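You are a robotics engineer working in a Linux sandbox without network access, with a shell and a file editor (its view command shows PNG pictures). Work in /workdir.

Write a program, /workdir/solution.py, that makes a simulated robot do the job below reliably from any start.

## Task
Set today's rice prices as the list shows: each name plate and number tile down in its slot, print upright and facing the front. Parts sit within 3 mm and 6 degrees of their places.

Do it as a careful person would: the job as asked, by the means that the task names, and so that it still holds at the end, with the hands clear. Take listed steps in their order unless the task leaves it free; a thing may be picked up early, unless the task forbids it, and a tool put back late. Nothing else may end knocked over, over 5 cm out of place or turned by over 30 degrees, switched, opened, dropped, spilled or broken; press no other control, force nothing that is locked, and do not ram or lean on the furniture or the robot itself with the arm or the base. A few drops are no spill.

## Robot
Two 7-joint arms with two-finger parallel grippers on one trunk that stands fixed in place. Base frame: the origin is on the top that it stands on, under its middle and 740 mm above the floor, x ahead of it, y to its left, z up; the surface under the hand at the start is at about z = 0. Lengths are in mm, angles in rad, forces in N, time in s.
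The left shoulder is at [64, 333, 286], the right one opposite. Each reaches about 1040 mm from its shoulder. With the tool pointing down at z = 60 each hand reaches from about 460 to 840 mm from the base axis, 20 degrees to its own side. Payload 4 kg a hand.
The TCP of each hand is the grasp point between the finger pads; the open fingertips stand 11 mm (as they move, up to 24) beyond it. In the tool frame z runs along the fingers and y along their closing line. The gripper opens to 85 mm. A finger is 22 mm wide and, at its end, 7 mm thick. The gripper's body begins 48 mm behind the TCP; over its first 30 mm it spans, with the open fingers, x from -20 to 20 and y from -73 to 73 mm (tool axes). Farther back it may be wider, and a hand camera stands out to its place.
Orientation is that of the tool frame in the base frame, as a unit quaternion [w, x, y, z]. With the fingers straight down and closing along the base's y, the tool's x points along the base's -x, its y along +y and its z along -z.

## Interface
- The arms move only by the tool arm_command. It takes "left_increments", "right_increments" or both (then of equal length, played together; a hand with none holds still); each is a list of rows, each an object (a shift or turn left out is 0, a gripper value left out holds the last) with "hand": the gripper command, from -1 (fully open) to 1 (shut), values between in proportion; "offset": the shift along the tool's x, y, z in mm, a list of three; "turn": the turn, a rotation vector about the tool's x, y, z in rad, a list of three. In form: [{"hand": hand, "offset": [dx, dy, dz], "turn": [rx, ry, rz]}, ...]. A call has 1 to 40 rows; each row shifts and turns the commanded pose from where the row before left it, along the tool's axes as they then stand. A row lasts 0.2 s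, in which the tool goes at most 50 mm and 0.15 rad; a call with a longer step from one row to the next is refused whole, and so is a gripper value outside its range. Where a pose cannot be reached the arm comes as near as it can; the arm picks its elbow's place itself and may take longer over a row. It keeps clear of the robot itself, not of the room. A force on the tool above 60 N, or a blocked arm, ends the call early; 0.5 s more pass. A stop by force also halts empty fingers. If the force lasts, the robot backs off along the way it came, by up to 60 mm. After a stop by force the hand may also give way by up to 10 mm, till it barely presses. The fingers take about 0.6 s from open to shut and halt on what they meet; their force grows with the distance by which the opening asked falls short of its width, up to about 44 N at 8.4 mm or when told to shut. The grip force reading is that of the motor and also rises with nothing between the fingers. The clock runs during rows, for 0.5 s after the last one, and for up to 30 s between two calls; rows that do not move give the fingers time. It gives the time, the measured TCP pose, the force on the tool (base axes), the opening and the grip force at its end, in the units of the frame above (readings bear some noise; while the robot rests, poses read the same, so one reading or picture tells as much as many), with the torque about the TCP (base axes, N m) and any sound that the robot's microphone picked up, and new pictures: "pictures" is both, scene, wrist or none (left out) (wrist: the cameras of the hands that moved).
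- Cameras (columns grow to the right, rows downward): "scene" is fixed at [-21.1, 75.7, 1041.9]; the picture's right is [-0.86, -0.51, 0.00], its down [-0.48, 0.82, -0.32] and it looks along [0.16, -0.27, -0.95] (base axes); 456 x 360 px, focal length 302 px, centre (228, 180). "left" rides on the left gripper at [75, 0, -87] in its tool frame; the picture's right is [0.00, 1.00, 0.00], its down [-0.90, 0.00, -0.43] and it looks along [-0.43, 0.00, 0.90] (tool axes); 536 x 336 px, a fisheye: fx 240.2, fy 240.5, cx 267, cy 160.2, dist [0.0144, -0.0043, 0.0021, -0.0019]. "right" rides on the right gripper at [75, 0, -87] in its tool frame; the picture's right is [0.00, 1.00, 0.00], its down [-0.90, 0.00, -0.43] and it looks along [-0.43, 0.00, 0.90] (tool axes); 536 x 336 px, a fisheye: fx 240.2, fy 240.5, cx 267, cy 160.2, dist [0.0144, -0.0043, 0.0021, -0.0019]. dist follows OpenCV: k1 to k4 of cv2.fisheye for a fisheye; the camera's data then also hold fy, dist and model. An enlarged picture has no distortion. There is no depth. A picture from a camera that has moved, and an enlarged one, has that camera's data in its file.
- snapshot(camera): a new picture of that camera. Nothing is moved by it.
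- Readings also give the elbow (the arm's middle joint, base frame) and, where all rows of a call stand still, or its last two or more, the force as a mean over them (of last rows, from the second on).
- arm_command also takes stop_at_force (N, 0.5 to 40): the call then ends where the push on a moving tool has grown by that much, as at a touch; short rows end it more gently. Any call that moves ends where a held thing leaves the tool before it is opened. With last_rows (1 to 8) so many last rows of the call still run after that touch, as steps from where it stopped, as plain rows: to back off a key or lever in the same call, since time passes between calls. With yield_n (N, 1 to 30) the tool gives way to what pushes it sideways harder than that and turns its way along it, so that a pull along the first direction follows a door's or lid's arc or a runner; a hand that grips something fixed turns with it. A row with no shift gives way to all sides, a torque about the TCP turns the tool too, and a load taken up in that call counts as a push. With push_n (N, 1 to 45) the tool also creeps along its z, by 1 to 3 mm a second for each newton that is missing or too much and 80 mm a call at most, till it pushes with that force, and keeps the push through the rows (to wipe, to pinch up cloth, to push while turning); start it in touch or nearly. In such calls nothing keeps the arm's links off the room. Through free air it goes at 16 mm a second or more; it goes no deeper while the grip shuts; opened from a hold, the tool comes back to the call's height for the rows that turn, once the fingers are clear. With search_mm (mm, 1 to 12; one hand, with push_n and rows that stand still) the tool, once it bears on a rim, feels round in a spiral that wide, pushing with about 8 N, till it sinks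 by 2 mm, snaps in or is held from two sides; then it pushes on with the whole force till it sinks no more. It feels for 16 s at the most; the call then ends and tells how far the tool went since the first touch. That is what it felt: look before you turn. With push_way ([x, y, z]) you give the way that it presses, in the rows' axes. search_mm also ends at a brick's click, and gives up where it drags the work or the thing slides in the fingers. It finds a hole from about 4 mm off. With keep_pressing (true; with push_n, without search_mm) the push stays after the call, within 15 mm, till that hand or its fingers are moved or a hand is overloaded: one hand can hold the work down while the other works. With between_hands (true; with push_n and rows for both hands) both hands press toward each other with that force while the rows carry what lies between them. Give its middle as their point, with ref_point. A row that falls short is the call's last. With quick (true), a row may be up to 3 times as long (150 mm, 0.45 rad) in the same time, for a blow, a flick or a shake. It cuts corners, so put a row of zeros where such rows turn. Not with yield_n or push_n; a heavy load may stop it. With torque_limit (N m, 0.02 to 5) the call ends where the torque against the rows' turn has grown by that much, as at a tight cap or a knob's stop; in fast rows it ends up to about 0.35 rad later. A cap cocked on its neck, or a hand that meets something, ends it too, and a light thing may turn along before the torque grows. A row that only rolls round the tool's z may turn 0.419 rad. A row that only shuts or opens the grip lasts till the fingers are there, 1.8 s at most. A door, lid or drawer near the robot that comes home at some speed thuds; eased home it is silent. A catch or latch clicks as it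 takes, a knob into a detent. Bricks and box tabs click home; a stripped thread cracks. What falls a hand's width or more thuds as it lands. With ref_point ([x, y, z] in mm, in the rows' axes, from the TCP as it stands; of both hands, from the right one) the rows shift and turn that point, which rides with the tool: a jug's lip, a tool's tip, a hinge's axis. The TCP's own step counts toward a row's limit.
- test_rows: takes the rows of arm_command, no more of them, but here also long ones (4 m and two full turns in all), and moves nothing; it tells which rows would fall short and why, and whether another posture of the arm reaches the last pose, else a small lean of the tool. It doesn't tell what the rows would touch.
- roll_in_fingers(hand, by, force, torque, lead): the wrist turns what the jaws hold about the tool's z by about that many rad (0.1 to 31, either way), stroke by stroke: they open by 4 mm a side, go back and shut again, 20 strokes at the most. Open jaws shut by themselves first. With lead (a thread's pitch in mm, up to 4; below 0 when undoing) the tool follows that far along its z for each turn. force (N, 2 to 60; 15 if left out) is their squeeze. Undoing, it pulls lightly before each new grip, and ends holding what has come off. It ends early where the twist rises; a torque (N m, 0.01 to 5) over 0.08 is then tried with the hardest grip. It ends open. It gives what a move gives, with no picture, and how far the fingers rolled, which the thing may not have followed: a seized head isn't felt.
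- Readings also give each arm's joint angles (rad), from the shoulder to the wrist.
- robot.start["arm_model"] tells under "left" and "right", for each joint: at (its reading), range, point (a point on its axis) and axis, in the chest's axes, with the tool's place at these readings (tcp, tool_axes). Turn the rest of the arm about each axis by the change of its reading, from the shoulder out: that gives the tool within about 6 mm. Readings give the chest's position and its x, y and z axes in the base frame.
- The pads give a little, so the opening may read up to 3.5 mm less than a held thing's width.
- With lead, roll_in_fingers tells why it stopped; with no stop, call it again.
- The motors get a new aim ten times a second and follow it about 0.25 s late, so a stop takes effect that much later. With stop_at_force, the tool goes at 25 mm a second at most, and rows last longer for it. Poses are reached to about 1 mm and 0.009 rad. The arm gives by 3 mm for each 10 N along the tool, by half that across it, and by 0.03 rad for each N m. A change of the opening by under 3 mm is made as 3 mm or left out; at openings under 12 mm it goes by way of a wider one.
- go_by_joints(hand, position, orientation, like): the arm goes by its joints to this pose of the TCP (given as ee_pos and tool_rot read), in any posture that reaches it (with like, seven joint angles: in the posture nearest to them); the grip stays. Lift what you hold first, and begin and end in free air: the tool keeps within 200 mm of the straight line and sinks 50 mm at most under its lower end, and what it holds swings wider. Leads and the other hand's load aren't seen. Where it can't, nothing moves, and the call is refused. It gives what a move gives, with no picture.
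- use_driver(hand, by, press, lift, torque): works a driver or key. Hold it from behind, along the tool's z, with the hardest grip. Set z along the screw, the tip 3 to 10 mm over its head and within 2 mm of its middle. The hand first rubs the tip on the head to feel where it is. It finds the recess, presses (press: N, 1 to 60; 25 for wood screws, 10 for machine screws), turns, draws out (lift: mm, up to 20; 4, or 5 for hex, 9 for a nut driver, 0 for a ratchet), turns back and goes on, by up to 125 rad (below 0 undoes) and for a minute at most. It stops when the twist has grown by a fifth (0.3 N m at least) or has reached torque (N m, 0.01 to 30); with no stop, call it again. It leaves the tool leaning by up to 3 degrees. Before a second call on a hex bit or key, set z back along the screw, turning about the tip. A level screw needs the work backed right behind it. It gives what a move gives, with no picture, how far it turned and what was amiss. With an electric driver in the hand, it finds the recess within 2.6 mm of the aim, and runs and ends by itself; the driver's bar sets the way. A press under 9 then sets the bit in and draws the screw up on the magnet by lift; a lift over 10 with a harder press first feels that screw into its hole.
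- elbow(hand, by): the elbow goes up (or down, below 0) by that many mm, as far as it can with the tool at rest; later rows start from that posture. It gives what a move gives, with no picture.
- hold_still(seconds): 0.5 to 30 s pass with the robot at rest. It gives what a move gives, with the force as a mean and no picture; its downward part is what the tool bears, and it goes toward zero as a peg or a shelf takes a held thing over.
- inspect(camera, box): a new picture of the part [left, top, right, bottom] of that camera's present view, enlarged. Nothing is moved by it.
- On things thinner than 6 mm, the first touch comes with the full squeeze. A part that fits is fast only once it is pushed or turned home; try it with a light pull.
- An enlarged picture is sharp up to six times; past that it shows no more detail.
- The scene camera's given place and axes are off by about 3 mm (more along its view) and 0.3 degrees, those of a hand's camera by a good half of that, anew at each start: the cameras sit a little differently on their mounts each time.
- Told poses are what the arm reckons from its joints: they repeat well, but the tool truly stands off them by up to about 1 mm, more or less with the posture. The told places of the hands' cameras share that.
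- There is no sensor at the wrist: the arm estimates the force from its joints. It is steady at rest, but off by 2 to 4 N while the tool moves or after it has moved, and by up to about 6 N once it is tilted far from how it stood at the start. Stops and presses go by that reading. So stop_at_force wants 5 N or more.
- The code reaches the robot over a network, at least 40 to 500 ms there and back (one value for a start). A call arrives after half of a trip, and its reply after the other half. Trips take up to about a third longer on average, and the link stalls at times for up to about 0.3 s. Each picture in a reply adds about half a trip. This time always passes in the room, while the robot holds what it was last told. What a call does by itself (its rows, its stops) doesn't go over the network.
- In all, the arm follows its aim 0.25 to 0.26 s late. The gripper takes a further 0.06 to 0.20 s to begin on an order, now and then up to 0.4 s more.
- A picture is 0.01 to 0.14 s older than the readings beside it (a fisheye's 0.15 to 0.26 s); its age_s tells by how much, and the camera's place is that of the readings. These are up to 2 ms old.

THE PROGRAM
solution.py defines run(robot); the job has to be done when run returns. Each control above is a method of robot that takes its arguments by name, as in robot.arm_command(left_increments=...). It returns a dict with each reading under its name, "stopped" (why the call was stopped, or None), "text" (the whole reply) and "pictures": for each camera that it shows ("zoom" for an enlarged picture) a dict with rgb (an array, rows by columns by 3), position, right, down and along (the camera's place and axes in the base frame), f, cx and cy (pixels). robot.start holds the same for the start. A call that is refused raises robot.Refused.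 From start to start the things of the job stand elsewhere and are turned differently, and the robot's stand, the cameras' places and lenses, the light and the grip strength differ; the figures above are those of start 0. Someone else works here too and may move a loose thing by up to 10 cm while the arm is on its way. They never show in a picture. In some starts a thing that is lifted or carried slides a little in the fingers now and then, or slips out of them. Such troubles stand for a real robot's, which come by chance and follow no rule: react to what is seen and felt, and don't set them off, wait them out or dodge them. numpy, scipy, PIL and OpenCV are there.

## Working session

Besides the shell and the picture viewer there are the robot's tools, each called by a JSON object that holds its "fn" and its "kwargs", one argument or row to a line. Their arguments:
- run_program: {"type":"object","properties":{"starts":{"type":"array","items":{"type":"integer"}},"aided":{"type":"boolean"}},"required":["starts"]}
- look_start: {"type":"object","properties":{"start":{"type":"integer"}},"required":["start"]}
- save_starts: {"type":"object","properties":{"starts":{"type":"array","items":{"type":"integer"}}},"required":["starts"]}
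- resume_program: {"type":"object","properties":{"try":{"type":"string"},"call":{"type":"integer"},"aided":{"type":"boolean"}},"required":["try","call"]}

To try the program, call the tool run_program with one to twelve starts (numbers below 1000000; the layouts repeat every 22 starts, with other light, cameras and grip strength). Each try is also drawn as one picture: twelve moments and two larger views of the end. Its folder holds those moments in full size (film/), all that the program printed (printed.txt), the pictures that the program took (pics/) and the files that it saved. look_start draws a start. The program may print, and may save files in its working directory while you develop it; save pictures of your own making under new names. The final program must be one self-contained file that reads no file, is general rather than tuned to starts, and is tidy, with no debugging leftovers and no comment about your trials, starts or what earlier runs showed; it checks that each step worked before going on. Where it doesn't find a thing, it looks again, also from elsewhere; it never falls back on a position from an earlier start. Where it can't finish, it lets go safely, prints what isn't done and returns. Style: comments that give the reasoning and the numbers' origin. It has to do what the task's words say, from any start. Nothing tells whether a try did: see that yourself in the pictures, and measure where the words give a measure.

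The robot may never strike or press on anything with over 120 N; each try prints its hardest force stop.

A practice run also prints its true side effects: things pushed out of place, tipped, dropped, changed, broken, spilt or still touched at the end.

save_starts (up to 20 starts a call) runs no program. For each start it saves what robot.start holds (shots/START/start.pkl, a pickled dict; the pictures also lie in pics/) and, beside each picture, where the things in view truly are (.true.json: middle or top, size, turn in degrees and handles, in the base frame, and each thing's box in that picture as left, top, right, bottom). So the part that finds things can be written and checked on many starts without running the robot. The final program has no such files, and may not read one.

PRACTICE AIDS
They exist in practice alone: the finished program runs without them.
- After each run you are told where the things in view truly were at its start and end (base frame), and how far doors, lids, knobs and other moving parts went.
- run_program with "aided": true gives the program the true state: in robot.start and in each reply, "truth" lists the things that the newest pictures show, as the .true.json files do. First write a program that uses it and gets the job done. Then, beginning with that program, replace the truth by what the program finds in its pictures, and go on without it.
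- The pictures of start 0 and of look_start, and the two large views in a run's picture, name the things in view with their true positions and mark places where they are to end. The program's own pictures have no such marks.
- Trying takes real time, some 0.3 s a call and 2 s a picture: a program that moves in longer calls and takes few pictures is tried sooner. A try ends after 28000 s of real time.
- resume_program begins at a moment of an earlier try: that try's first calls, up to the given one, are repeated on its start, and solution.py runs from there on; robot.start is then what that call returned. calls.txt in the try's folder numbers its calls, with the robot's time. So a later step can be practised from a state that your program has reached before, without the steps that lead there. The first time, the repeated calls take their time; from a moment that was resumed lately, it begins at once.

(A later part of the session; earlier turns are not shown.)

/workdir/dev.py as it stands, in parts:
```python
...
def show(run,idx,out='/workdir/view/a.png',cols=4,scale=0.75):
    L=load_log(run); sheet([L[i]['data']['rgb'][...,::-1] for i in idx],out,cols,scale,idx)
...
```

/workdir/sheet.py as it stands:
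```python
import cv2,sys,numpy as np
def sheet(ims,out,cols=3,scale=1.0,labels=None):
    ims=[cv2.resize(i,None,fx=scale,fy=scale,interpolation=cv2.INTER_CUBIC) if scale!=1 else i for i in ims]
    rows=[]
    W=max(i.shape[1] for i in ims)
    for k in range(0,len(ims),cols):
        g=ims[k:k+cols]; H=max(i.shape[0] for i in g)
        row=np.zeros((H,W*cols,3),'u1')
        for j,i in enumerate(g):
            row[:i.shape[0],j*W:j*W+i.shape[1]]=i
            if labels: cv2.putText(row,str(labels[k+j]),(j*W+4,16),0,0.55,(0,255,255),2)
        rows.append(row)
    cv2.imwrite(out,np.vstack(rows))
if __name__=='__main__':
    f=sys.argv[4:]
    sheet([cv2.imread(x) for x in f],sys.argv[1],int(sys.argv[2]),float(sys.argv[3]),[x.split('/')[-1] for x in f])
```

```bash
cd /workdir && cat src/k_job.py src/z_dev.py dev.py
```

```text
# ---------------------------------------------------------------------------- the job
class Job(Surveyor):
    """The steps that bring a piece nearer to its slot, each with its check, and their order."""

    def measure(self, hand, socket):
        """Renew the socket's place from close by, which also cancels the arm's own error of about 1 mm.
        Edges that fit have a support of 0.5 or more. Returns the picture."""
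        owner = socket[0]
        picture = self.zoom(hand, apply(self.seat(socket), grid((-90, 90), (-75, 75), (-18, 28))))
        frame, support = self.thing(owner).settle([picture], self.frames[owner], 6, self.boxes(but=owner))
        if support < 0.42 or not close_to(frame, self.frames[owner], 5, 0.03):
            self.find_again(owner, hand)
            raise Trouble(f"the {NAMES[owner]} was not where it had been")
        self.frames[owner] = frame
        return picture

    def shows_top(self, picture, piece):
        """Whether the piece's colour shows where its top should be, or that place is hidden."""
        tone = top_tone(picture, piece.kind, self.where(piece))
        return tone is None or tone_gap(shades(piece.tone), tone).min() < 0.25

    def is_there(self, hand, piece):
        if piece.socket:
            return self.shows_top(self.measure(hand, piece.socket), piece)
        picture = self.zoom(hand, shell(grown([piece_box(piece.frame, piece.kind)], 15), 200))
        return self.fit(piece, self.clues(piece, [picture]), piece.frame, (1, 1, 1, 0.02, 0.02, 0.02))[1] > FOUND / 3

    def pinch(self, hand, piece, grip):
        """Bring the open fingers round the piece, the last 40 by feel, and shut them."""
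        frame, begin = self.where(piece), self.tool(hand)
        tool = frame @ grip
        try:
            self.reach(hand, backed(tool, 40), within=1.0)
            if self.feel(hand, tool) > 3:
                raise Trouble("the fingers met something on their way to it")
            self.rows(hand, [{"hand": 1}, {}])
            if not self.holds(hand, piece.kind, grip):
                raise Trouble("the fingers missed it")
        except Trouble:
            piece.doubt(frame, grip)
            self.set_opening(hand, gape(piece.kind, grip))
            self.glide(hand, backed(self.tool(hand), 40), begin)
            raise
        # The pads centre the piece; in their plane the grip is as the tool has come to stand.
        missed = apply(inverse(tool), self.tool(hand)[:3, 3]) * (1, 0, 1)
        piece.hand, piece.grip, piece.socket = hand, grip @ pose(missed), None

    def lift(self, hand, tool):
        """Rise to this pose, even if the piece slips out on the way."""
        try:
            self.reach(hand, tool)
        except Trouble:
            self.glide(hand, tool)
            raise

    def take(self, piece, choice):
        hand, grip = choice.hand, choice.grip
        self.set_opening(hand, gape(piece.kind, grip))
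        self.go(hand, choice.posture)
        if not self.is_there(hand, piece):
            piece.doubt(self.where(piece), grip)
            raise Trouble("it was not where it had been")
        self.pinch(hand, piece, grip)
        self.lift(hand, raised(self.tool(hand), LIFT))

    def insert(self, hand, seated):
        """Lower the piece by feel; tells whether it is in. On the rim or its lead-in the tool stops
        10 or more above its aim, while a piece that has slid in the fingers makes up to about 5."""
        self.reach(hand, raised(seated, LIFT), raised(seated, SOCKET + 16), within=0.8)
        self.feel(hand, raised(seated, -3))
        if self.tool(hand)[2, 3] > seated[2, 3] + 6.5:
            down = (-UP @ self.tool(hand)[:3, :3]).tolist()
            self.rows(hand, [{}] * 3, push_n=10, push_way=down, search_mm=4)
        return self.tool(hand)[2, 3] < seated[2, 3] + 6.5

    def let_go(self, piece, socket=None):
        hand, frame, wide = piece.hand, self.where(piece), gape(piece.kind, piece.grip)
        piece.rest(frame, socket, lost=socket is None)
        self.rows(hand, [{"hand": 1 - 2 * wide / WIDE}, {}])
        self.reach(hand, backed(self.tool(hand), 40), waiting(self.tool(hand)))

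    def put(self, piece, choice):
        hand, socket = choice.hand, choice.socket
        self.go(hand, choice.posture)
        self.measure(hand, socket)
        seated = self.seat(socket) @ piece.grip
        try:
            if not self.insert(hand, seated):
                piece.shaky = True
                raise Trouble("it did not go into the socket")
        except Trouble:
            self.lift(hand, raised(seated, LIFT))
            raise
        self.let_go(piece, socket)
        if not self.shows_top(self.zoom(hand, shell([piece_box(self.seat(socket), piece.kind)], 100)), piece):
            piece.rest(self.seat(socket), lost=True)
            raise Trouble("it does not stand in the socket")

    def gauge(self, piece, hands):
        """Measure the grip with these hands' cameras. The piece can only have slid and turned in the
        pads' plane; whatever else the pictures show is the arms' own error."""
        frame, model = self.where(piece), piece_model(piece.kind)
        pictures = [self.zoom(hand, shell(grown([piece_box(frame, piece.kind)], 18), 200)) for hand in hands]
        closing = np.rint(np.abs(piece.grip[:3, 1]))
        free, seen = np.r_[1 - closing, closing], frame
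        for span in (15, 5):
            seen = model.align(pictures, seen, free * np.repeat((span, span / 50), 3))
        seen, sure = self.fit(piece, self.clues(piece, pictures), seen, np.repeat((1.5, 0.01), 3) * (1 + 2 * free))
        if sure < FOUND:
            raise Trouble("it cannot be made out in the fingers")
        change = inverse(frame) @ seen
        piece.grip = inverse(nudged(np.eye(4), np.r_[change[:3, 3], turn_of(change)] * free)) @ piece.grip
        piece.shaky = False
        if len(piece.likely_flips()) > 1:
            piece.learn(sum(against_flips(picture, piece.kind, seen, ()) for picture in pictures))

    def meet(self, piece, planner, tools, back):
        """Bring the other hand to wait before the first of these poses at the piece that it gets to."""
        giver = piece.hand
        for tool in tools:
            offer, wait = planner.meeting(tool, back)
            if offer is not None:
                self.go(giver, offer)
                self.travel(other_hand(giver), wait)
                return tool
        raise NoWay("the hands find no place to meet")

    def show(self, piece, planner):
        """Show the piece to the other hand's camera, since a hand's own sees it edge on. If the print
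        still does not tell which way round it is, the last look at the board will."""
        other = other_hand(piece.hand)
        hiding = placed(piece.grip, hand_boxes(self.opening(piece.hand)))
        face = grid(*[np.linspace(-half, half, 7) for half in SIZE[piece.kind] / 2 * (1, 0, 1)])
        options = []
        for side, roll, lean in itertools.product((-1, 1), np.arange(4) * np.pi / 2, (-0.45, 0.45)):
            camera = backed(pose(turn=(side * np.pi / 2, 0, 0)) @ pose(turn=(0, 0, roll)) @ pose(turn=(lean, 0, 0)), 220)
            rays = face - camera[:3, 3]
            hidden = np.mean(np.min([crossing(box, camera[:3, 3], rays) for box in hiding], axis=0) < 1)
            options.append((hidden + 0.15 * side + 0.1 * self.chance.random(), camera @ AIM @ inverse(self.eye[other])))
        self.set_opening(other, WIDE)
        self.meet(piece, planner, [tool for _, tool in sorted(options, key=lambda option: option[0])], 0)
        self.gauge(piece, [other])
        piece.against[1:] += 99

    def hand_over(self, piece, planner):
        giver, taker, held = piece.hand, other_hand(piece.hand), piece.grip
        self.set_opening(taker, THICK + 14)
        grip = self.meet(piece, planner, first(12, planner.receiving(giver, held)), 100)
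        self.gauge(piece, HANDS)
        if hands_gap(piece.kind, piece.grip, grip) < 2:
            raise Trouble("it has slid in the fingers")
        self.pinch(taker, piece, grip)
        self.rows(giver, [{"hand": 1 - 2 * gape(piece.kind, held) / WIDE}, {}])
        self.lift(giver, backed(self.tool(giver), 100))
        with contextlib.suppress(Trouble):
            self.gauge(piece, [giver])

    def put_down(self, piece):
        """Let go safely: in any free socket, or else where it touches on the way down."""
        planner = Planner(self, piece, piece.home)
        choice = planner.setting(piece.hand, piece.grip, planner.free_sockets())
        with contextlib.suppress(Trouble):
            if choice:
                self.put(piece, choice)
        if piece.hand:
            self.feel(piece.hand, raised(self.tool(piece.hand), -self.where(piece)[2, 3]))
            self.let_go(piece)

    def advance(self, piece, goal):
        """Do the next step for this piece, whatever state it is in."""
        if piece.lost:
            return self.search(piece)
        planner = Planner(self, piece, goal)
        if not piece.hand:
            return self.take(piece, planner.taking())
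        if piece.shaky or len(piece.likely_flips()) > 1:
            return self.show(piece, planner)
        choice = planner.outlet(piece.hand, piece.grip)
        return self.put(piece, choice) if choice else self.hand_over(piece, planner)

    def place(self, piece, goal):
        """A piece takes two steps, or about six after a slip; 24 leave room for several mishaps."""
        for _ in range(24):
            if piece.socket == goal:
                return
            try:
                self.advance(piece, goal)
            except Trouble as trouble:
                print(f"{piece}: {trouble}")
                if isinstance(trouble, Hopeless):
                    break
        if piece.hand:
            with contextlib.suppress(Trouble):
                self.put_down(piece)

    def stands_right(self, picture, piece):
        """The task allows 3 mm and 6 degrees. A piece on the rim would stand 12 too high."""
        seat, others = self.seat(piece.socket), self.boxes(but=piece)
        frame = piece_model(piece.kind).align([picture], seat, (5, 0, 14, 0, 0.12, 0), others)
        frame, sure = self.fit(piece, self.clues(piece, [picture]), frame, (2, 0.5, 2, 0.01, 0.03, 0.01))
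        against = against_flips(picture, piece.kind, frame, others)
        return sure > FOUND and close_to(frame, seat, 3, np.radians(6)) and against[0] + 5 < against[1:].min()

    def check(self):
        """Look at the board from its front, from up to three places. A piece that none of them shows
        upright in its slot counts as lost, and so gets a closer look in the next round."""
        doubtful = [piece for piece in self.wanted if piece.socket and piece.socket[0] == "board"]
        board = self.thing("board")
        outline = shell(placed(self.frames["board"], board.boxes), 100)
        for hand in first(3, self.views(outline.mean(0), 290, self.front_ways("board", (50, 60, 40, 68)))):
            picture = self.zoom(hand, outline)
            frame, support = board.settle([picture], self.frames["board"], 6)
            if support > 0.42:
                self.frames["board"] = frame
                doubtful = [piece for piece in doubtful if not self.stands_right(picture, piece)]
            if not doubtful:
                return
        for piece in doubtful:
            print(f"{piece}: it is not seen to stand right")
            piece.rest(self.where(piece), lost=True)

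    def undone(self):
        """The slots that do not have their pieces yet. From the low step up, no set piece stands
        taller than the one that comes next, so the hand has most room."""
        return [(piece, ("board", slot)) for slot, piece in enumerate(self.wanted) if piece.socket != ("board", slot)]

    def work(self):
        try:
            self.survey()
        except Trouble as trouble:
            print(f"{trouble}; looking again")
            self.survey()
        for _ in range(3):
            for piece, goal in self.undone():
                self.place(piece, goal)
            with contextlib.suppress(Trouble):
                self.check()
            if not self.undone():
                return

    def finish(self):
        for hand in sorted(HANDS, key=lambda hand: hand in self.parked):
            with contextlib.suppress(Trouble):
                self.park(hand)


import pickle, time, traceback, sys, io, copy, os, json
np.set_printoptions(suppress=True, precision=2, linewidth=200)
def _xy(F): return np.array([F[0,3],F[1,3],F[2,3],np.degrees(yaw_of(F))])
def _d(A,B):
    D=inverse(A)@B; return f"{D[:3,3].round(1)} {np.degrees(turn_of(D)).round(1)}"
class DevJob(Job):
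    def __init__(self, robot):
        self.log=[]; self.truth={}; self.extra={}; self.ncalls=0; self.stage=''
        super().__init__(robot)
    def call(self, control, **a):
        self.ncalls+=1
        try: return super().call(control, **a)
        except Trouble as e: self.note(f'   CALL {control}: {e}'); raise
        finally:
            r=self.reading
            txt=[l for l in r['text'].split('\n') if not l.startswith(('left_','right_','chest','clock','taken')) and 'joints allow' not in l and 'f, cx and cy' not in l]
            if (r['stopped'] or txt) and a.get('stop_at_force') is None: print('   reply',control,r['stopped'],txt)
    def picture(self, camera, data):
        p=super().picture(camera,data)
        self.log.append(dict(camera=camera,data={k:(cv2.imencode('.png',v)[1] if k=='rgb' else v) for k,v in data.items()},mounts=dict(self.mount),cast=dict(self.cast),frames=dict(self.frames),
            pieces=[{k:copy.copy(v) for k,v in q.__dict__.items() if k!='density'} for q in self.pieces],truth=self.reading.get('truth'),stage=self.stage,call=self.ncalls,parked=set(self.parked),
            reading={k:v for k,v in self.reading.items() if k not in('pictures','truth','text','arm_model')}))
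        return p
    def note(self, text): print(f"[{self.reading['clock']:.0f}s c{self.ncalls} p{len(self.log)-1}] {text}")
    def near(self,point):
        T=[t for t in self.reading.get('truth') or [] if 'rice plate' in t['name'] or 'tile' in t['name']]
        return min(T,key=lambda t:np.linalg.norm(np.array(t['centre'])-point)) if T else None
    def versus(self,F):
        t=self.near(F[:3,3])
        return f"| true {t['name']} {apply(inverse(F),t['centre']).round(1)} tilt {t['tilt']}/{np.degrees(np.arccos(F[2,2])):.0f}" if t else ''
    def survey(self):
        self.stage='survey'; super().survey()
        self.note(f"survey {[(k,_xy(F)) for k,F in self.frames.items()]} match {[p.home[1] for p in self.wanted]} gaps {np.array([tone_gap(p.tone,c) for p,c in zip(self.wanted,self.cells)])}")
        self.note(f"mounts {[_d(np.eye(4),self.mount[h]) for h in HANDS]}")
        self.learnt=dict(cells=self.cells,wanted=[self.pieces.index(p) for p in self.wanted],usual=self.usual,density=[p.density for p in self.pieces],lookouts=self.lookouts,nalbum=len(self.log))
    def measure(self,hand,socket):
        self.stage='measure'; before=self.frames[socket[0]]; p=super().measure(hand,socket); o=socket[0]
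        self.note(f"measure {socket} moved {_d(before,self.frames[o])} support {self.thing(o).polish([p],self.frames[o],(.1,.1,.1,0,0,0),self.boxes(but=o))[1]:.2f}"); return p
    def shows_top(self,picture,piece):
        tone=top_tone(picture,piece.kind,self.where(piece))
        self.note(f"  top {None if tone is None else round(float(tone_gap(shades(piece.tone),tone).min()),2)} {self.versus(self.where(piece))}"); return super().shows_top(picture,piece)
    def feel(self,hand,target):
        short=super().feel(hand,target); self.note(f"  feel short {short:.1f} {_d(target,self.tool(hand))} f {self.reading[hand+'_ft_force']} {self.reading['stopped']}"); return short
    def insert(self,hand,seated):
        ok=super().insert(hand,seated); self.note(f"  insert {ok} at {(self.tool(hand)-seated)[:3,3]}"); return ok
    def take(self,piece,c):
        self.note(f"--- take {piece} {c.hand} cost {c.cost:.1f} grip at {c.grip[:3,3].round()} way {c.grip[:3,2]} closing {c.grip[:3,1]}"); super().take(piece,c)
    def put(self,piece,c):
        self.note(f"put {c.socket} {c.hand}"); super().put(piece,c)
    def fit(self,piece,clues,frame,freedom):
        r=super().fit(piece,clues,frame,freedom)
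        if self.stage!='locate': self.note(f"  fit {r[1]:.2f} {_d(self.where(piece),r[0])} {self.versus(r[0])}")
        return r
    def search(self,piece):
        self.stage='search'; self.note(f"SEARCH from {piece.frame[:3,3]}"); super().search(piece)
    def best_pose(self,piece,pictures,place):
        F,sure=super().best_pose(piece,pictures,place); self.note(f"  best_pose near {place} n {len(pictures)}: {sure:.2f} at {F[:3,3]} up {F[2,:3]} {self.versus(F)}"); return F,sure
    def locate(self,piece,place):
        self.stage='locate'; ok=super().locate(piece,place); self.stage='search'
        if ok: self.note(f"LOCATED {piece.socket} against {piece.against} {self.versus(self.where(piece))}")
        return ok
    def gauge(self,piece,hands):
        self.stage='gauge'; super().gauge(piece,hands); self.note(f"  gauged {hands} against {piece.against} {self.versus(self.where(piece))}")
    def show(self,piece,planner): self.note('SHOW'); super().show(piece,planner)
    def hand_over(self,piece,planner): self.note('HAND OVER'); super().hand_over(piece,planner)
    def check(self): self.stage='check'; self.note('check'); super().check()
    def is_there(self,hand,piece): self.stage='there'; return super().is_there(hand,piece)
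    def advance(self,piece,goal):
        if getattr(self,'learnt',None) and 'states' in self.learnt: pass
        try: return super().advance(piece,goal)
        except Trouble as e: self.note(f"TROUBLE {piece}: {e}"); raise
Test=DevJob
#TEST

def run(robot):
    OLD=sys.stdout; BUF=sys.stdout=io.StringIO()
    job=Test(robot); t0=time.process_time()
    try: job.work(); job.finish()
    except Exception: traceback.print_exc(file=sys.stdout)
    print('END undone',[g[1] for _,g in job.undone()],'cpu',round(time.process_time()-t0),'clock',job.reading['clock'])
    pickle.dump(job.log,open('log.pkl','wb')); pickle.dump(getattr(job,'learnt',None),open('learnt.pkl','wb'))
    out=BUF.getvalue(); open('out.txt','w').write(out); sys.stdout=OLD
    print('\n'.join(l[:160] for l in out.split('\n') if any(k in l for k in ('TROUBLE','Trouble','Error','END','not seen','again'))))
import glob
exec(''.join(open(f).read() for f in sorted(glob.glob('/workdir/src/[a-y]_*.py'))))
import pickle, json, time, sys
from sheet import sheet
np.set_printoptions(suppress=True,precision=2,linewidth=170)
def start(s): return pickle.load(open(f'/workdir/shots/{s}/start.pkl','rb'))
def truth(s):
    T={}
    for c in ['scene','left','right']:
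        for t in json.load(open(f'/workdir/shots/{s}/pics/000_{c}.true.json'))['things']: T[(t['name'],tuple(t['centre']))]=t
    T=list(T.values()); o={}
    for t in T:
        if 'eight' in t['name']: o['tile']=flat_pose(*t['centre'][:2],np.radians(t['yaw']))
        if 'list' in t['name']: o['list']=flat_pose(*t['centre'][:2],np.radians(t['yaw']))
    P=[t for t in T if 'rice plate' in t['name']]
    o['plate']=flat_pose(*np.mean([t['centre'][:2] for t in P],0),np.radians(P[0]['yaw']))
    return o
def xy(F): return np.array([F[0,3],F[1,3],F[2,3],np.degrees(yaw_of(F))])
def draw(p,edges,F,boxes=(),scale=1,im=None,col=(255,0,255)):
    if im is None: im=cv2.resize(p.rgb.astype('u1'),None,fx=scale,fy=scale,interpolation=cv2.INTER_CUBIC)
    P=apply(F,edges.points); ok=p.sees(P,boxes)
    for u in p.project(P[ok]): cv2.circle(im,tuple(np.rint(((u+.5)*scale-.5)*8).astype(int)),6,col,-1,cv2.LINE_AA,3)
    return im
def load_log(run):
    L=pickle.load(open(glob.glob(f'/workdir/runs/{run}/log.pkl')[0],'rb'))
    for e in L:
        d=dict(e['data']); d['rgb']=cv2.imdecode(d['rgb'],1); e['data']=d
    return L
def show(run,idx,out='/workdir/view/a.png',cols=4,scale=0.75):
    L=load_log(run); sheet([L[i]['data']['rgb'][...,::-1] for i in idx],out,cols,scale,idx)
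class FakeRobot:
    class Refused(Exception): pass
    def __init__(s,st): s.start=st
def job_at(s,e=None,cls=None):
    j=(cls or globals().get('Job',World))(FakeRobot(start(s%22 if s>21 else s)))
    if e: set_state(j,e)
    return j
def set_state(j,e):
    j.frames=dict(e['frames']); j.reading.update(e['reading'])
    if 'pieces' in e:
        for p,d in zip(j.pieces,e['pieces']): p.__dict__.update(d)
        j.cast=e['cast']; j.mount=dict(e['mounts'])
    else:
        for p,so in zip(j.pieces,e['sockets']): p.socket=so; p.lost=so is None; p.frame=pose((300,0,0)) if so is None else None
        if e['mount'] is not None: j.mount[e['camera']]=e['mount']
def pic(j,e):
    set_state(j,e); return j.picture(e['camera'],e['data'])
```

```bash
cd /workdir && ls runs | tail -8; ls runs/012_start2; grep -v "^   reply" runs/012_start2/out.txt | cut -c1-210 | sed -n 1,150p
```

```text
009_start13
009_start14
009_start8
009_start9
010_start0
011_start0
012_start1
012_start2
calls.txt
film
film.png
learnt.pkl
log.pkl
out.txt
pics
printed.txt
solution.py
[94s c47 p11] survey [('list', array([519.15, 164.42,  -0.91, -93.18])), ('board', array([277.78, 275.88,  -0.09, -96.35])), ('tile', array([184.18,  13.44,  -0.17, -81.59])), ('plate', array([351.17, 573.31,  
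[94s c47 p11] mounts ['[ 0.2  0.1 -1.4] [-0.   0.1  0. ]', '[1.4 1.4 0.6] [-0.   0.1  0. ]']
[94s c47 p11] --- take plate from seat 2 right cost 5.7 grip at [ 4.  0. 18.] way [-0.64  0.   -0.77] closing [0. 1. 0.]
[121s c56 p12] measure ('plate', 1) moved [-1.1  0.4  0.1] [ 0.   0.  -0.4] support 0.51
[121s c56 p12]   top 0.02 | true sticky rice plate [1.8 0.5 0.1] tilt 0/0
[126s c58 p12]   feel short 0.6 [-0.1  0.5 -0.3] [ 0.2  0.  -0.1] f [-0.4, -0.4, -0.3] None
[129s c60 p12] put ('board', 0) right
[135s c63 p13] measure ('board', 0) moved [ 0.   0.7 -0.1] [-0.   0.  -0.1] support 0.75
[141s c66 p13]   feel short 2.4 [ 1.8 -0.1 -1.6] [ 0.2  0.1 -0.2] f [0.7, -2.2, 4.6] None
[141s c66 p13]   insert True at [-0.06  0.37 -0.65]
[144s c69 p14]   top 0.03 | true sticky rice plate [ 0.6 -0.1  0.2] tilt 0/0
[144s c69 p14] --- take tile from seat 2 right cost 4.8 grip at [ 0.  0. 36.] way [ 0.  0. -1.] closing [0. 1. 0.]
[156s c73 p15] measure ('tile', 1) moved [-0.8 -0.3 -0.1] [ 0.   0.  -0.3] support 0.59
[156s c73 p15]   top 0.02 | true number seven tile [0.2 0.7 0.3] tilt 0/0
[163s c77 p15]   feel short 0.6 [-0.6 -0.1 -0.1] [ 0.3 -0.1 -0.1] f [1.7, 1.3, -1.3] None
[166s c79 p15] put ('board', 1) right
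[171s c82 p16] measure ('board', 1) moved [ 1.1 -0.1 -0. ] [0. 0. 0.] support 0.76
[175s c84 p16]   feel short 12.2 [  0.1   0.3 -12.2] [ 0.1  0.2 -0. ] f [0.4, 0.2, -0.2] stopped in row 8 (right hand): the force on the tool changed by as much as was asked; the commanded pose now lies on the 
[179s c85 p16]   insert True at [-1.13  0.05  0.31]
[182s c88 p17]   top 0.02 | true number seven tile [-1.   0.3  0.2] tilt 0/0
[182s c88 p17] --- take tile from seat 4 right cost 0.7 grip at [ 0.  0. 20.] way [ 0.  0. -1.] closing [0. 1. 0.]
[186s c91 p18] measure ('tile', 3) moved [-0.2 -0.6  0.1] [ 0.  0. -0.] support 0.62
[186s c91 p18]   top 0.01 | true number two tile [-0.3  0.8  0.2] tilt 0/0
[190s c93 p18]   feel short 0.5 [-0.3  0.3 -0.2] [-0. -0. -0.] f [0.9, -0.9, -0.3] None
[193s c95 p18] put ('board', 2) right
[196s c98 p19] measure ('board', 2) moved [0.1 0.4 0.2] [0. 0. 0.] support 0.80
[203s c102 p19]   feel short 7.0 [ 0.5 -0.5 -7. ] [0.1 0.1 0.3] f [0.2, 0.9, 0.1] stopped in row 8 (right hand): the force on the tool changed by as much as was asked; the commanded pose now lies on the row's l
[203s c102 p19]   insert True at [-0.41  0.55  3.95]
[207s c105 p20]   top 0.02 | true number two tile [-0.8  0.9  0.1] tilt 0/0
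[207s c105 p20] --- take plate from seat 4 right cost 4.8 grip at [ 4.  0. 18.] way [-0.64  0.   -0.77] closing [0. 1. 0.]
[220s c109 p21] measure ('plate', 3) moved [-0.7 -0.2  0.3] [0. 0. 0.] support 0.63
[220s c109 p21]   top 0.02 | true brown rice plate [ 1.8  0.1 -0.1] tilt 0/0
[225s c111 p21]   feel short 0.9 [-0.1 -0.8  0.3] [ 0.1 -0.1 -0.3] f [1.6, -1.4, 1.3] None
[228s c113 p21] put ('board', 3) right
[234s c116 p22] measure ('board', 3) moved [-1.7 -0.3 -0. ] [ 0.   0.  -0.1] support 0.77
[239s c118 p22]   feel short 2.8 [ 2.1 -0.2 -2. ] [ 0.2 -0.2 -0.1] f [0.0, -3.3, 4.6] None
[239s c118 p22]   insert True at [-0.12  0.34 -0.18]
[242s c121 p23]   top 0.03 | true brown rice plate [1.  0.1 0.1] tilt 0/0
[242s c121 p23] --- take tile from seat 9 right cost 1.0 grip at [ 0.  0. 20.] way [ 0.  0. -1.] closing [0. 1. 0.]
[252s c125 p24] measure ('tile', 8) moved [-0.7  1.3 -0. ] [0.  0.  0.1] support 0.67
[252s c125 p24]   top 0.02 | true number six tile [-0.1  0.3  0.2] tilt 0/0
[259s c129 p24]   feel short 0.6 [ 0.2 -0.2  0.5] [0.1 0.1 0.1] f [1.1, -0.4, -0.9] None
[262s c131 p24] put ('board', 4) right
[267s c134 p25] measure ('board', 4) moved [ 1.2 -0.1 -0.1] [0.  0.  0.1] support 0.77
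[271s c136 p25]   feel short 11.6 [  0.4  -0.2 -11.6] [-0.1  0.3 -0. ] f [2.4, -0.5, -0.2] stopped in row 8 (right hand): the force on the tool changed by as much as was asked; the commanded pose now lies on th
[289s c137 p25]   insert True at [-0.13 -1.39  0.16]
[294s c141 p26]   top 0.04 | true number six tile [0.4 0.6 0.2] tilt 0/nan
[294s c141 p26] --- take tile from seat 8 right cost 0.7 grip at [ 0.  0. 20.] way [ 0.  0. -1.] closing [0. 1. 0.]
[298s c144 p27] measure ('tile', 7) moved [-0.  -0.8  0.2] [ 0.  0. -0.] support 0.63
[298s c144 p27]   top 0.0 | true number four tile [0.1 0.  0.1] tilt 0/0
[302s c146 p27]   feel short 0.9 [-0.1 -0.5  0.8] [-0.1  0.2  0. ] f [0.9, -0.2, 0.2] None
[306s c148 p27] put ('board', 5) right
[309s c149 p27]    CALL go_by_joints: it slipped out of the fingers
[309s c149 p27] TROUBLE tile from seat 8: it slipped out of the fingers
tile from seat 8: it slipped out of the fingers
[309s c149 p27] SEARCH from [242.66  70.47 136.65]
[365s c171 p33]   best_pose near [303.66  61.47  11.  ] n 3: 0.67 at [314.51  58.85   4.7 ] up [0. 1. 0.] | true number four tile [ 0.2 -0.7  0.5] tilt 90/90
[365s c171 p33] LOCATED None against [ 0. 54.  0. 54.] | true number four tile [0.2 0.5 0.5] tilt 90/90
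[365s c171 p33] --- take tile from seat 8 right cost 11.7 grip at [ 0. 20. -0.] way [ 0. -1.  0.] closing [1. 0. 0.]
[390s c176 p34]   fit 0.41 [ 0.4  0.9 -0.2] [ 1.4 -0.   0. ] | true number four tile [-0.2 -0.4  0.7] tilt 90/91
[395s c178 p34]   feel short 0.4 [-0.3 -0.2 -0. ] [-0.3 -0.1  0.2] f [-0.5, -1.5, -0.4] None
[398s c180 p34] SHOW
[428s c192 p35]   fit 0.19 [ 0.1 -3.2 -2.5] [-19.1   0.4  -0.1] | true number four tile [0.2 4.  0.6] tilt 30/34
[428s c192 p35] TROUBLE tile from seat 8: it cannot be made out in the fingers
tile from seat 8: it cannot be made out in the fingers
[428s c192 p35] SHOW
[466s c205 p36]   fit 0.51 [-1.1 -2.6 -6.8] [-0.6  0.2  0.7] | true number four tile [0.1 0.5 0.1] tilt 89/89
[466s c205 p36]   gauged ['left'] against [ 0. 72. 14. 72.] | true number four tile [-0.9  0.5  0.1] tilt 89/89
[466s c205 p36] HAND OVER
[501s c218 p38]   fit 0.44 [ 0.3 -0.2 -2.4] [ 0.1 -0.2  0. ] | true number four tile [-0.3  0.6  0.8] tilt 44/44
[501s c218 p38]   gauged ('left', 'right') against [  0. 171. 113. 171.] | true number four tile [-0.   0.6  0.8] tilt 44/44
[508s c222 p38]   feel short 0.5 [0.2 0.3 0.4] [-0.  -0.4 -0.1] f [0.4, -1.1, 0.4] None
[513s c226 p39]   fit 0.54 [0.3 0.6 1.6] [ 0.4 -0.6  0.1] | true number four tile [-0.9 -0.5 -0.5] tilt 44/45
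[513s c226 p39]   gauged ['right'] against [  0. 171. 113. 171.] | true number four tile [-0.9  0.1 -0.5] tilt 44/44
[513s c226 p39] put ('board', 5) left
[520s c229 p39]    CALL go_by_joints: go_by_joints was refused: it found no way there; nothing moved
[520s c229 p39] TROUBLE tile from seat 8: go_by_joints was refused: it found no way there; nothing moved
tile from seat 8: go_by_joints was refused: it found no way there; nothing moved
[520s c229 p39] put ('board', 5) left
[520s c230 p39]    CALL go_by_joints: go_by_joints was refused: it found no way there; nothing moved
[520s c230 p39] TROUBLE tile from seat 8: go_by_joints was refused: it found no way there; nothing moved
tile from seat 8: go_by_joints was refused: it found no way there; nothing moved
[520s c230 p39] put ('board', 5) left
[520s c231 p39]    CALL go_by_joints: go_by_joints was refused: it found no way there; nothing moved
[520s c231 p39] TROUBLE tile from seat 8: go_by_joints was refused: it found no way there; nothing moved
tile from seat 8: go_by_joints was refused: it found no way there; nothing moved
[520s c231 p39] put ('board', 5) left
[520s c232 p39]    CALL go_by_joints: go_by_joints was refused: it found no way there; nothing moved
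[520s c232 p39] TROUBLE tile from seat 8: go_by_joints was refused: it found no way there; nothing moved
tile from seat 8: go_by_joints was refused: it found no way there; nothing moved
[520s c232 p39] put ('board', 5) left
[520s c233 p39]    CALL go_by_joints: go_by_joints was refused: it found no way there; nothing moved
[520s c233 p39] TROUBLE tile from seat 8: go_by_joints was refused: it found no way there; nothing moved
tile from seat 8: go_by_joints was refused: it found no way there; nothing moved
[520s c233 p39] put ('board', 5) left
[520s c234 p39]    CALL go_by_joints: go_by_joints was refused: it found no way there; nothing moved
[520s c234 p39] TROUBLE tile from seat 8: go_by_joints was refused: it found no way there; nothing moved
tile from seat 8: go_by_joints was refused: it found no way there; nothing moved
[520s c234 p39] put ('board', 5) left
[520s c235 p39]    CALL go_by_joints: go_by_joints was refused: it found no way there; nothing moved
[520s c235 p39] TROUBLE tile from seat 8: go_by_joints was refused: it found no way there; nothing moved
tile from seat 8: go_by_joints was refused: it found no way there; nothing moved
[520s c235 p39] put ('board', 5) left
[520s c236 p39]    CALL go_by_joints: go_by_joints was refused: it found no way there; nothing moved
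[520s c236 p39] TROUBLE tile from seat 8: go_by_joints was refused: it found no way there; nothing moved
tile from seat 8: go_by_joints was refused: it found no way there; nothing moved
[520s c236 p39] put ('board', 5) left
[520s c237 p39]    CALL go_by_joints: go_by_joints was refused: it found no way there; nothing moved
[520s c237 p39] TROUBLE tile from seat 8: go_by_joints was refused: it found no way there; nothing moved
tile from seat 8: go_by_joints was refused: it found no way there; nothing moved
[520s c237 p39] put ('board', 5) left
[520s c238 p39]    CALL go_by_joints: go_by_joints was refused: it found no way there; nothing moved
[520s c238 p39] TROUBLE tile from seat 8: go_by_joints was refused: it found no way there; nothing moved
tile from seat 8: go_by_joints was refused: it found no way there; nothing moved
[520s c238 p39] put ('board', 5) left
[520s c239 p39]    CALL go_by_joints: go_by_joints was refused: it found no way there; nothing moved
[520s c239 p39] TROUBLE tile from seat 8: go_by_joints was refused: it found no way there; nothing moved
tile from seat 8: go_by_joints was refused: it found no way there; nothing moved
[520s c239 p39] put ('board', 5) left
[520s c240 p39]    CALL go_by_joints: go_by_joints was refused: it found no way there; nothing moved
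[520s c240 p39] TROUBLE tile from seat 8: go_by_joints was refused: it found no way there; nothing moved
tile from seat 8: go_by_joints was refused: it found no way there; nothing moved
[520s c240 p39] put ('board', 5) left
[520s c241 p39]    CALL go_by_joints: go_by_joints was refused: it found no way there; nothing moved
[520s c241 p39] TROUBLE tile from seat 8: go_by_joints was refused: it found no way there; nothing moved
tile from seat 8: go_by_joints was refused: it found no way there; nothing moved
[520s c241 p39] put ('board', 5) left
[520s c242 p39]    CALL go_by_joints: go_by_joints was refused: it found no way there; nothing moved
[520s c242 p39] TROUBLE tile from seat 8: go_by_joints was refused: it found no way there; nothing moved
tile from seat 8: go_by_joints was refused: it found no way there; nothing moved
[520s c242 p39] put ('board', 5) left
[520s c243 p39]    CALL go_by_joints: go_by_joints was refused: it found no way there; nothing moved
[520s c243 p39] TROUBLE tile from seat 8: go_by_joints was refused: it found no way there; nothing moved
tile from seat 8: go_by_joints was refused: it found no way there; nothing moved
[520s c243 p39] put ('board', 5) left
[520s c244 p39]    CALL go_by_joints: go_by_joints was refused: it found no way there; nothing moved
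[520s c244 p39] TROUBLE tile from seat 8: go_by_joints was refused: it found no way there; nothing moved
tile from seat 8: go_by_joints was refused: it found no way there; nothing moved
[520s c244 p39] put ('board', 5) left
[520s c245 p39]    CALL go_by_joints: go_by_joints was refused: it found no way there; nothing moved
[520s c245 p39] TROUBLE tile from seat 8: go_by_joints was refused: it found no way there; nothing moved
tile from seat 8: go_by_joints was refused: it found no way there; nothing moved
[520s c245 p39] put ('tile', 7) left
[520s c246 p39]    CALL go_by_joints: go_by_joints was refused: it found no way there; nothing moved
[537s c248 p39]   feel short 22.3 [  0.   12.7 -18.4] [0.1 0.1 0. ] f [-0.4, -1.1, 4.0] stopped in row 20 (left hand): the force on the tool changed by as much as was asked; the commanded pose now lies on the r
[540s c250 p39] --- take plate from seat 1 left cost 1.9 grip at [-1.  0. 20.] way [ 0.17 -0.   -0.98] closing [-0. -1.  0.]
[549s c254 p40] measure ('plate', 0) moved [ 1.8 -0.2 -0.3] [0.  0.  0.4] support 0.70
[549s c254 p40]   top 0.02 | true white rice plate [ 0.5 -0.3  0.2] tilt 0/0
[554s c256 p40]   feel short 0.5 [-0.5 -0.  -0.1] [-0.1  0.  -0.1] f [-0.4, 0.5, 1.9] None
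[558s c258 p40]    CALL arm_command: it slipped out of the fingers
```

```bash
cd /workdir && sed -n 215,232p runs/012_start2/calls.txt | cut -c1-420; grep -n "refused\|Refused" runs/012_start2/calls.txt | head -5; grep -c . runs/012_start2/calls.txt
```

```text
215 496.6 s go_by_joints
216 499.5 s go_by_joints
217 500.6 s hold_still
218 500.8 s inspect
219 501.0 s inspect
220 503.3 s arm_command
221 504.4 s arm_command
222 505.4 s arm_command
223 508.1 s arm_command
224 509.6 s arm_command
225 511.1 s arm_command
226 513.1 s arm_command
227 513.3 s inspect
228 518.8 s go_by_joints
229 519.9 s hold_still
230 532.2 s arm_command
231 536.9 s arm_command
232 538.2 s arm_command
1266
```

```bash
cd /workdir && grep -v "^   reply" runs/012_start2/out.txt | grep -v "^tile from\|^plate from" | cut -c1-190 | sed -n 135,330p | awk '{k=$0; sub(/^\[[^]]*\] /,"",k); if (k in seen && seen[k]>1) next; seen[k]++; print}' | cut -c1-170 | head -130
```

```text
[610s c279 p46] LOCATED ('plate', 0) against [ 0. 54. 24. 52.] | true white rice plate [ 1.5 -0.2  0.2] tilt 0/0
[610s c279 p46] --- take plate from seat 1 left cost 1.9 grip at [-1.  0. 20.] way [ 0.17 -0.   -0.98] closing [-0. -1.  0.]
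[631s c283 p47] measure ('plate', 0) moved [ 0.  -0.3  0.2] [0.  0.  0.2] support 0.56
[631s c283 p47]   top 0.0 | true white rice plate [ 1.4  0.4 -0.1] tilt 0/0
[637s c286 p47]   feel short 0.8 [ 0.5 -0.3  0.6] [-0.2 -0.1  0. ] f [-0.8, -1.9, 1.2] None
[640s c288 p47] put ('board', 6) left
[644s c291 p48] measure ('board', 6) moved [-0.5  0.8 -0. ] [0.  0.  0.4] support 0.79
[651s c295 p48]   feel short 3.1 [ 0.3  0.1 -3.1] [-0.1 -0.   0.3] f [-1.5, 0.1, 4.6] stopped in row 8 (left hand): the force on the tool changed by as much as was asked;
[651s c295 p48]   insert True at [-0.12  0.25  0.12]
[654s c298 p49]   top 0.03 | true white rice plate [ 0.5 -0.9  0.2] tilt 0/0
[654s c298 p49] --- take tile from seat 7 right cost 1.4 grip at [ 0.  0. 20.] way [ 0.  0. -1.] closing [0. 1. 0.]
[670s c305 p50] measure ('tile', 6) moved [ 0.3 -0.8 -0.2] [ 0.  0. -0.] support 0.68
[670s c305 p50]   top 0.01 | true number five tile [0.  0.6 0.3] tilt 0/0
[674s c307 p50]   feel short 1.2 [-0.9 -0.3  0.8] [-0.1 -0.3  0.2] f [1.5, -0.7, -1.6] None
[677s c309 p50] put ('board', 7) right
[681s c312 p51] measure ('board', 7) moved [ 0.4 -1.   0.1] [ 0.   0.  -0.4] support 0.79
[686s c314 p51]   feel short 5.6 [ 0.4  0.2 -5.6] [-0.  -0.   0.1] f [0.8, -2.4, -0.3] stopped in row 8 (right hand): the force on the tool changed by as much as was aske
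[686s c314 p51]   insert True at [0.22 0.34 2.62]
[689s c317 p52]   top 0.03 | true number five tile [-0.6  1.   0.2] tilt 0/0
[689s c317 p52] --- take tile from seat 1 right cost 1.0 grip at [ 0.  0. 20.] way [ 0.  0. -1.] closing [0. 1. 0.]
[694s c320 p53] measure ('tile', 0) moved [1.1 0.2 0.1] [ 0.   0.  -0.1] support 0.55
[694s c320 p53]   top 0.03 | true number four tile [-1.1  0.3  0.1] tilt 0/0
[699s c322 p53]   feel short 0.4 [ 0.  -0.1 -0.4] [ 0.  -0.2  0.1] f [0.8, -0.1, -0.1] None
[702s c324 p53] put ('board', 8) right
[706s c327 p54] measure ('board', 8) moved [-0.1  0.6  0. ] [ 0.  0. -0.] support 0.78
[710s c329 p54]   feel short 3.2 [ 0.4 -0.  -3.2] [-0. -0. -0.] f [1.2, -0.6, 5.0] None
[710s c329 p54]   insert True at [0.04 0.44 0.21]
[714s c332 p55]   top 0.03 | true number four tile [-1.2  0.3  0.1] tilt 0/0
[714s c332 p55] --- take plate from seat 3 left cost 1.4 grip at [ 0.  0. 20.] way [ 0.  0. -1.] closing [-0. -1.  0.]
[724s c338 p56] measure ('plate', 2) moved [-0.3  0.6 -0.1] [ 0.   0.  -0.3] support 0.61
[724s c338 p56]   top 0.02 | true red rice plate [ 0.3 -0.2  0.1] tilt 0/0
[728s c340 p56]   feel short 0.5 [-0.5  0.1 -0.1] [0.4 0.1 0.3] f [-1.3, -1.2, 1.2] None
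[732s c342 p56] put ('board', 9) left
[736s c345 p57] measure ('board', 9) moved [-0.   0.8 -0.1] [0.  0.  0.3] support 0.74
[743s c349 p57]   feel short 3.3 [-0.2  0.3 -3.2] [0.  0.2 0.1] f [-0.8, -0.8, 4.6] stopped in row 8 (left hand): the force on the tool changed by as much as was asked; t
[743s c349 p57]   insert True at [-0.26  0.21  0.24]
[746s c352 p58]   top 0.03 | true red rice plate [ 0.3 -1.1  0.2] tilt 0/0
[746s c352 p58] --- take tile from seat 3 left cost 1.2 grip at [ 1. -0. 20.] way [-0.17  0.   -0.98] closing [-0. -1.  0.]
[753s c355 p59] measure ('tile', 2) moved [-0.7  1.5 -0.3] [0.  0.  0.4] support 0.56
[753s c355 p59]   top 0.01 | true number six tile [-0.1 -0.2  0.4] tilt 0/0
[758s c357 p59]   feel short 0.6 [ 0.4  0.2 -0.3] [-0.2 -0.3  0. ] f [-2.1, -1.3, 3.6] None
[761s c359 p59] put ('board', 10) left
[766s c362 p60] measure ('board', 10) moved [ 0.1 -0.2  0. ] [0. 0. 0.] support 0.72
[772s c366 p60]   feel short 2.8 [-0.5 -0.1 -2.7] [ 0.  -0.2 -0.1] f [-0.6, 0.5, 11.2] None
[772s c366 p60]   insert True at [ 0.1  -0.03 -0.22]
[776s c369 p61]   top 0.02 | true number six tile [0.6 0.  0.2] tilt 0/0
[776s c369 p61] --- take tile from seat 5 left cost 1.0 grip at [ 0.  0. 20.] way [ 0.  0. -1.] closing [-0. -1.  0.]
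[781s c372 p62] measure ('tile', 4) moved [ 0.1 -0.1  0.1] [ 0.  0. -0.] support 0.62
[781s c372 p62]   top 0.04 | true number eight tile [-0.7 -0.2  0.3] tilt 0/0
[786s c375 p62]   feel short 1.1 [0.5 0.5 0.9] [-0.   0.   0.2] f [0.4, 0.4, 3.0] None
[789s c377 p62] put ('board', 11) left
[794s c380 p63] measure ('board', 11) moved [ 0.3  0.1 -0. ] [0. 0. 0.] support 0.73
[800s c384 p63]   feel short 2.9 [ 0.1 -0.2 -2.8] [ 0.1 -0.1  0.3] f [-1.0, 1.3, 10.0] None
[800s c384 p63]   insert True at [ 0.22 -0.1  -0.16]
[804s c387 p64]   top 0.01 | true number eight tile [-0.3 -0.5  0.2] tilt 0/0
[804s c387 p64] check
[809s c390 p65]   fit 0.67 [ 1.3 -0.1  1.2] [-0.1 -0.1  0.1] | true sticky rice plate [-2.3  0.3 -1.1] tilt 0/0
[809s c390 p65]   fit 0.70 [-0.3 -0.5  1.5] [0.1 0.8 0.4] | true number seven tile [-1.1  0.2 -1.5] tilt 0/1
[809s c390 p65]   fit 0.86 [-0.7 -0.7  1.8] [ 0.3  0.2 -0.2] | true number two tile [-0.5  1.1 -1.7] tilt 0/0
[809s c390 p65]   fit 0.42 [ 0.7 -0.   0.4] [-0.1 -0.   0.2] | true brown rice plate [-1.5  0.5 -0.3] tilt 0/0
[809s c390 p65]   fit 0.39 [ 0.5 -0.1 -0.1] [0.1 0.7 0.2] | true number six tile [-0.8  0.2  0.2] tilt 0/1
[809s c390 p65]   fit 0.51 [ 0.6 -0.2 -0.1] [0.4 0.4 0.3] | true white rice plate [-1.  -0.   0.2] tilt 0/1
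[809s c390 p65]   fit 0.67 [-0.3 -0.4  0.3] [0.3 0.1 0.3] | true number five tile [-0.7  0.7 -0.2] tilt 0/0
[809s c390 p65]   fit 0.46 [-0.1 -0.1  0.4] [-0.  -2.2 -0. ] | true number four tile [-1.6 -0.1 -0.3] tilt 0/2
[809s c390 p65]   fit 0.46 [ 0.6 -0.  -0.5] [ 0.1  0.2 -0. ] | true red rice plate [-0.8  0.   0.6] tilt 0/0
[809s c390 p65]   fit 0.40 [0.5 0.  9.8] [-0.   0.8  0.1] | true number six tile [-0.1  0.7 -9.7] tilt 0/1
[809s c390 p65]   fit 0.31 [ 0.5 -0.1  2.5] [-0.2 -0.3  0. ] | true number eight tile [-1.   0.3 -2.4] tilt 0/0
[817s c393 p66]   fit 0.64 [-1.  -0.3  0.8] [ 0.2 -0.1 -0.4] | true number four tile [-0.4 -0.3 -0.9] tilt 0/0
[817s c393 p66]   fit 0.65 [ 0.6 -0.1 -0. ] [ 0.1 -0.7 -0.2] | true number six tile [-0.2  0.3 -0. ] tilt 0/1
[817s c393 p66]   fit 0.68 [ 0.2 -0.6  0.6] [ 0.5 -0.2 -0.6] | true number eight tile [-0.5  0.3 -0.6] tilt 0/0
[823s c396 p67]   fit 0.31 [ 0.8 -0.  -0.5] [0.1 0.7 0.1] | true number six tile [-0.4  0.8  0.7] tilt 0/1
[823s c396 p67] SEARCH from [330.14   4.09  21.98]
[871s c416 p73]   best_pose near [328.14   9.09  11.  ] n 3: 0.74 at [330.44   6.63   3.69] up [0.01 1.   0.02] | true number four tile [-0.6  0.3 -0.6] tilt 90/89
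[871s c416 p73] LOCATED None against [ 0. 54.  0. 54.] | true number four tile [-0.6  0.5 -0.6] tilt 90/90
[871s c416 p73] --- take tile from seat 8 left cost 11.7 grip at [ 0. 20. -0.] way [ 0. -1.  0.] closing [1. 0. 0.]
[909s c424 p74]   fit 0.51 [-1.   0.9 -0.4] [ 3.4  0.2 -0.2] | true number four tile [ 0.5 -0.5 -0.2] tilt 90/93
[915s c427 p74]   feel short 0.9 [ 0.7  0.5 -0.1] [0.1 0.1 0.2] f [-1.5, -2.5, 3.2] None
[918s c429 p74] SHOW
[946s c441 p75]   fit 0.00 [-0.4 -0.8  0.5] [-3.4  0.1  0.1] | true number four tile [ 0.8  0.9 -1.4] tilt 150/149
[946s c441 p75] TROUBLE tile from seat 8: it cannot be made out in the fingers
[946s c441 p75] SHOW
[976s c454 p76]   fit 0.00 [-0.5 -1.   0.5] [-3.4  0.1  0.1] | true number four tile [ 0.9  1.2 -1.4] tilt 150/149
[976s c454 p76] TROUBLE tile from seat 8: it cannot be made out in the fingers
[1000s c463 p76]    CALL go_by_joints: go_by_joints was refused: it found no way there; nothing moved
[1000s c463 p76] TROUBLE tile from seat 8: go_by_joints was refused: it found no way there; nothing moved
[1000s c464 p76]    CALL go_by_joints: go_by_joints was refused: it found no way there; nothing moved
[1000s c464 p76] TROUBLE tile from seat 8: go_by_joints was refused: it found no way there; nothing moved
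[1028s c478 p77]   fit 0.04 [-0.6 -3.5 -1. ] [-4.9 -0.4  0.5] | true number four tile [1.3 3.3 1.1] tilt 150/148
[1060s c490 p78]   fit 0.38 [ 0.1 -0.7 -0.2] [-1.7  0.2 -0.1] | true number four tile [ 0.3  0.4 -0.3] tilt 158/157
[1060s c490 p78]   gauged ['right'] against [ 0. 72. 14. 72.] | true number four tile [ 0.4  0.4 -0.3] tilt 158/157
[1060s c490 p78] HAND OVER
[1085s c496 p78] HAND OVER
[1221s c510 p78]   feel short 71.3 [ 66.7   0.9 -25.1] [ 0.3 -0.1  0.3] f [-1.0, -0.4, 1.5] stopped in row 7 (left hand): the force on the tool changed by as much as was 
[1225s c512 p78] SEARCH from [343.29 231.47 121.8 ]
[1278s c537 p84]   best_pose near [348.29 327.47 123.  ] n 3: 0.47 at [343.89 233.71 123.2 ] up [ 0.01 -0.01  1.  ] | true number six tile [ 0.7  0.2 -1.2] tilt 1/1
[1278s c537 p84] LOCATED None against [ 0. 18. 12. 18.] | true number six tile [ 0.7  0.2 -1.2] tilt 1/1
[1278s c537 p84] --- take tile from seat 3 left cost 0.3 grip at [ 0.  0. 20.] way [ 0.  0. -1.] closing [0. 1. 0.]
[1291s c541 p85]   fit 0.45 [-0.7  0.3  1.2] [-0.8  1.2 -1.1] | true number six tile [ 1.4 -0.1 -2.4] tilt 1/1
[1298s c545 p85]   feel short 0.4 [ 0.1 -0.3 -0.2] [-0.1 -0.2  0. ] f [-1.5, -2.4, 3.5] None
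[1301s c547 p85] put ('board', 10) left
[1303s c550 p86] measure ('board', 10) moved [-0.7  0.9  0.2] [ 0.   0.  -0.2] support 0.77
[1310s c554 p86]   feel short 13.7 [  2.3  -0.9 -13.5] [ 0.2  0.6 -0.2] f [-1.6, 3.3, 3.8] stopped in row 6 (left hand): the force on the tool changed by as much as was a
[1316s c555 p86]   insert False at [-0.89  3.53 11.08]
[1318s c556 p86] TROUBLE tile from seat 3: it did not go into the socket
[1340s c564 p87]   fit 0.34 [ 2.1 -0.6 -2.5] [-0.5  0.   0.3] | true number six tile [-1.8  0.5  0.1] tilt 67/67
[1340s c564 p87]   gauged ['right'] against [ 0. 18. 12. 18.] | true number six tile [-1.8 -0.1  0.1] tilt 67/67
[1361s c573 p88] measure ('board', 10) moved [ 0.1 -0.3 -0.1] [0. 0. 0.] support 0.75
[1368s c577 p88]   feel short 13.2 [  0.9  -0.8 -13.1] [ 0.4  0.1 -0.1] f [0.1, -0.5, 2.3] stopped in row 7 (left hand): the force on the tool changed by as much as was a
[1375s c578 p88]   insert False at [-0.45  1.91 10.22]
[1377s c579 p88] TROUBLE tile from seat 3: it did not go into the socket
[1399s c587 p89]   fit 0.36 [-1.5 -0.5 -3.2] [-0.3  0.9  0. ] | true number six tile [-0.4  0.7  0.4] tilt 49/49
[1399s c587 p89]   gauged ['right'] against [  0. 117. 111. 117.] | true number six tile [-0.4  0.3  0.4] tilt 49/49
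[1419s c595 p90] measure ('board', 10) moved [-0.2  0.1  0. ] [ 0.  0. -0.] support 0.72
[1423s c597 p90]   feel short 12.7 [  1.5  -0.1 -12.6] [ 0.1  0.5 -0.1] f [-0.4, 3.3, 4.7] stopped in row 7 (left hand): the force on the tool changed by as much as was a
[1430s c598 p90]   insert False at [-0.11  4.02 10.11]
[1452s c608 p91]   fit 0.33 [ 1.9 -1.2  1.1] [-0.2 -1.3  0. ] | true number six tile [-2.   1.4 -0.5] tilt 67/67
[1452s c608 p91] TROUBLE tile from seat 3: it cannot be made out in the fingers
[1482s c622 p92]   fit 0.10 [-8.1  0.2  4.2] [-0.3  0.9  0.1] | true number six tile [ 8.  -0.1 -3.5] tilt 67/67
[1482s c622 p92] TROUBLE tile from seat 3: it cannot be made out in the fingers
[1497s c629 p92] TROUBLE tile from seat 3: go_by_joints was refused: it found no way there; nothing moved
[1516s c637 p93]   fit 0.50 [ 0.5 -1.   0.1] [-0.3 -1.3  0.2] | true number six tile [0.  0.9 0.7] tilt 49/49
[1516s c637 p93]   gauged ['right'] against [  0. 216. 210. 216.] | true number six tile [ 0.  -0.1  0.7] tilt 49/49
[1536s c644 p94] measure ('board', 10) moved [ 0.   0.1 -0. ] [0. 0. 0.] support 0.77
[1540s c646 p94]   feel short 17.8 [  1.3   0.3 -17.8] [0.1 0.2 0.1] f [0.8, -0.1, 2.2] stopped in row 6 (left hand): the force on the tool changed by as much as was aske
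[1548s c647 p94]   insert False at [ 1.85  0.16 14.47]
[1572s c656 p95]   fit 0.37 [-0.5 -1.2 -5.1] [-0.5  2.5  0. ] | true number six tile [0.1 1.5 0.4] tilt 49/50
[1572s c656 p95]   gauged ['right'] against [  0. 315. 309. 315.] | true number six tile [0.1 0.3 0.4] tilt 49/49
[1592s c664 p96] measure ('board', 10) moved [ 0.2 -0.1  0. ] [ 0.  0. -0.] support 0.76
[1596s c666 p96]   feel short 12.4 [  1.3  -0.  -12.4] [-0.   0.6 -0.2] f [0.7, 1.8, 2.8] stopped in row 7 (left hand): the force on the tool changed by as much as was as
[1614s c667 p96]   insert False at [1.05 2.49 8.31]
```

```bash
cd /workdir && cat t32.py; python3 -c "
from dev import *
show('012_start2',[82,83,84,85,86,88],cols=3,scale=0.9)"
```

```text
from dev import *
L=load_log('012_start2'); j=job_at(2)
for i in (60,61,64,65,66,85,86,88,90,94,96,103,105,141):
    e=L[i]; set_state(j,e); B=j.frames['board']; out=[]
    for t in e['truth']:
        if 'rice plate' in t['name'] or 'tile' in t['name']:
            c=apply(inverse(B),t['centre']); k=np.argmin([np.linalg.norm(c-s[:3,3]) for _,s in SLOTS])
            if np.linalg.norm(c-SLOTS[k][1][:3,3])<6: out.append((k,(c-SLOTS[k][1][:3,3])[:2].round(1)))
    print(i,e['stage'],e['camera'],xy(B),'mean',np.mean([o[1] for o in out],0), ' '.join(f'{k}:{v}' for k,v in sorted(out,key=lambda o:o[0])), j.joints('left'))
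```

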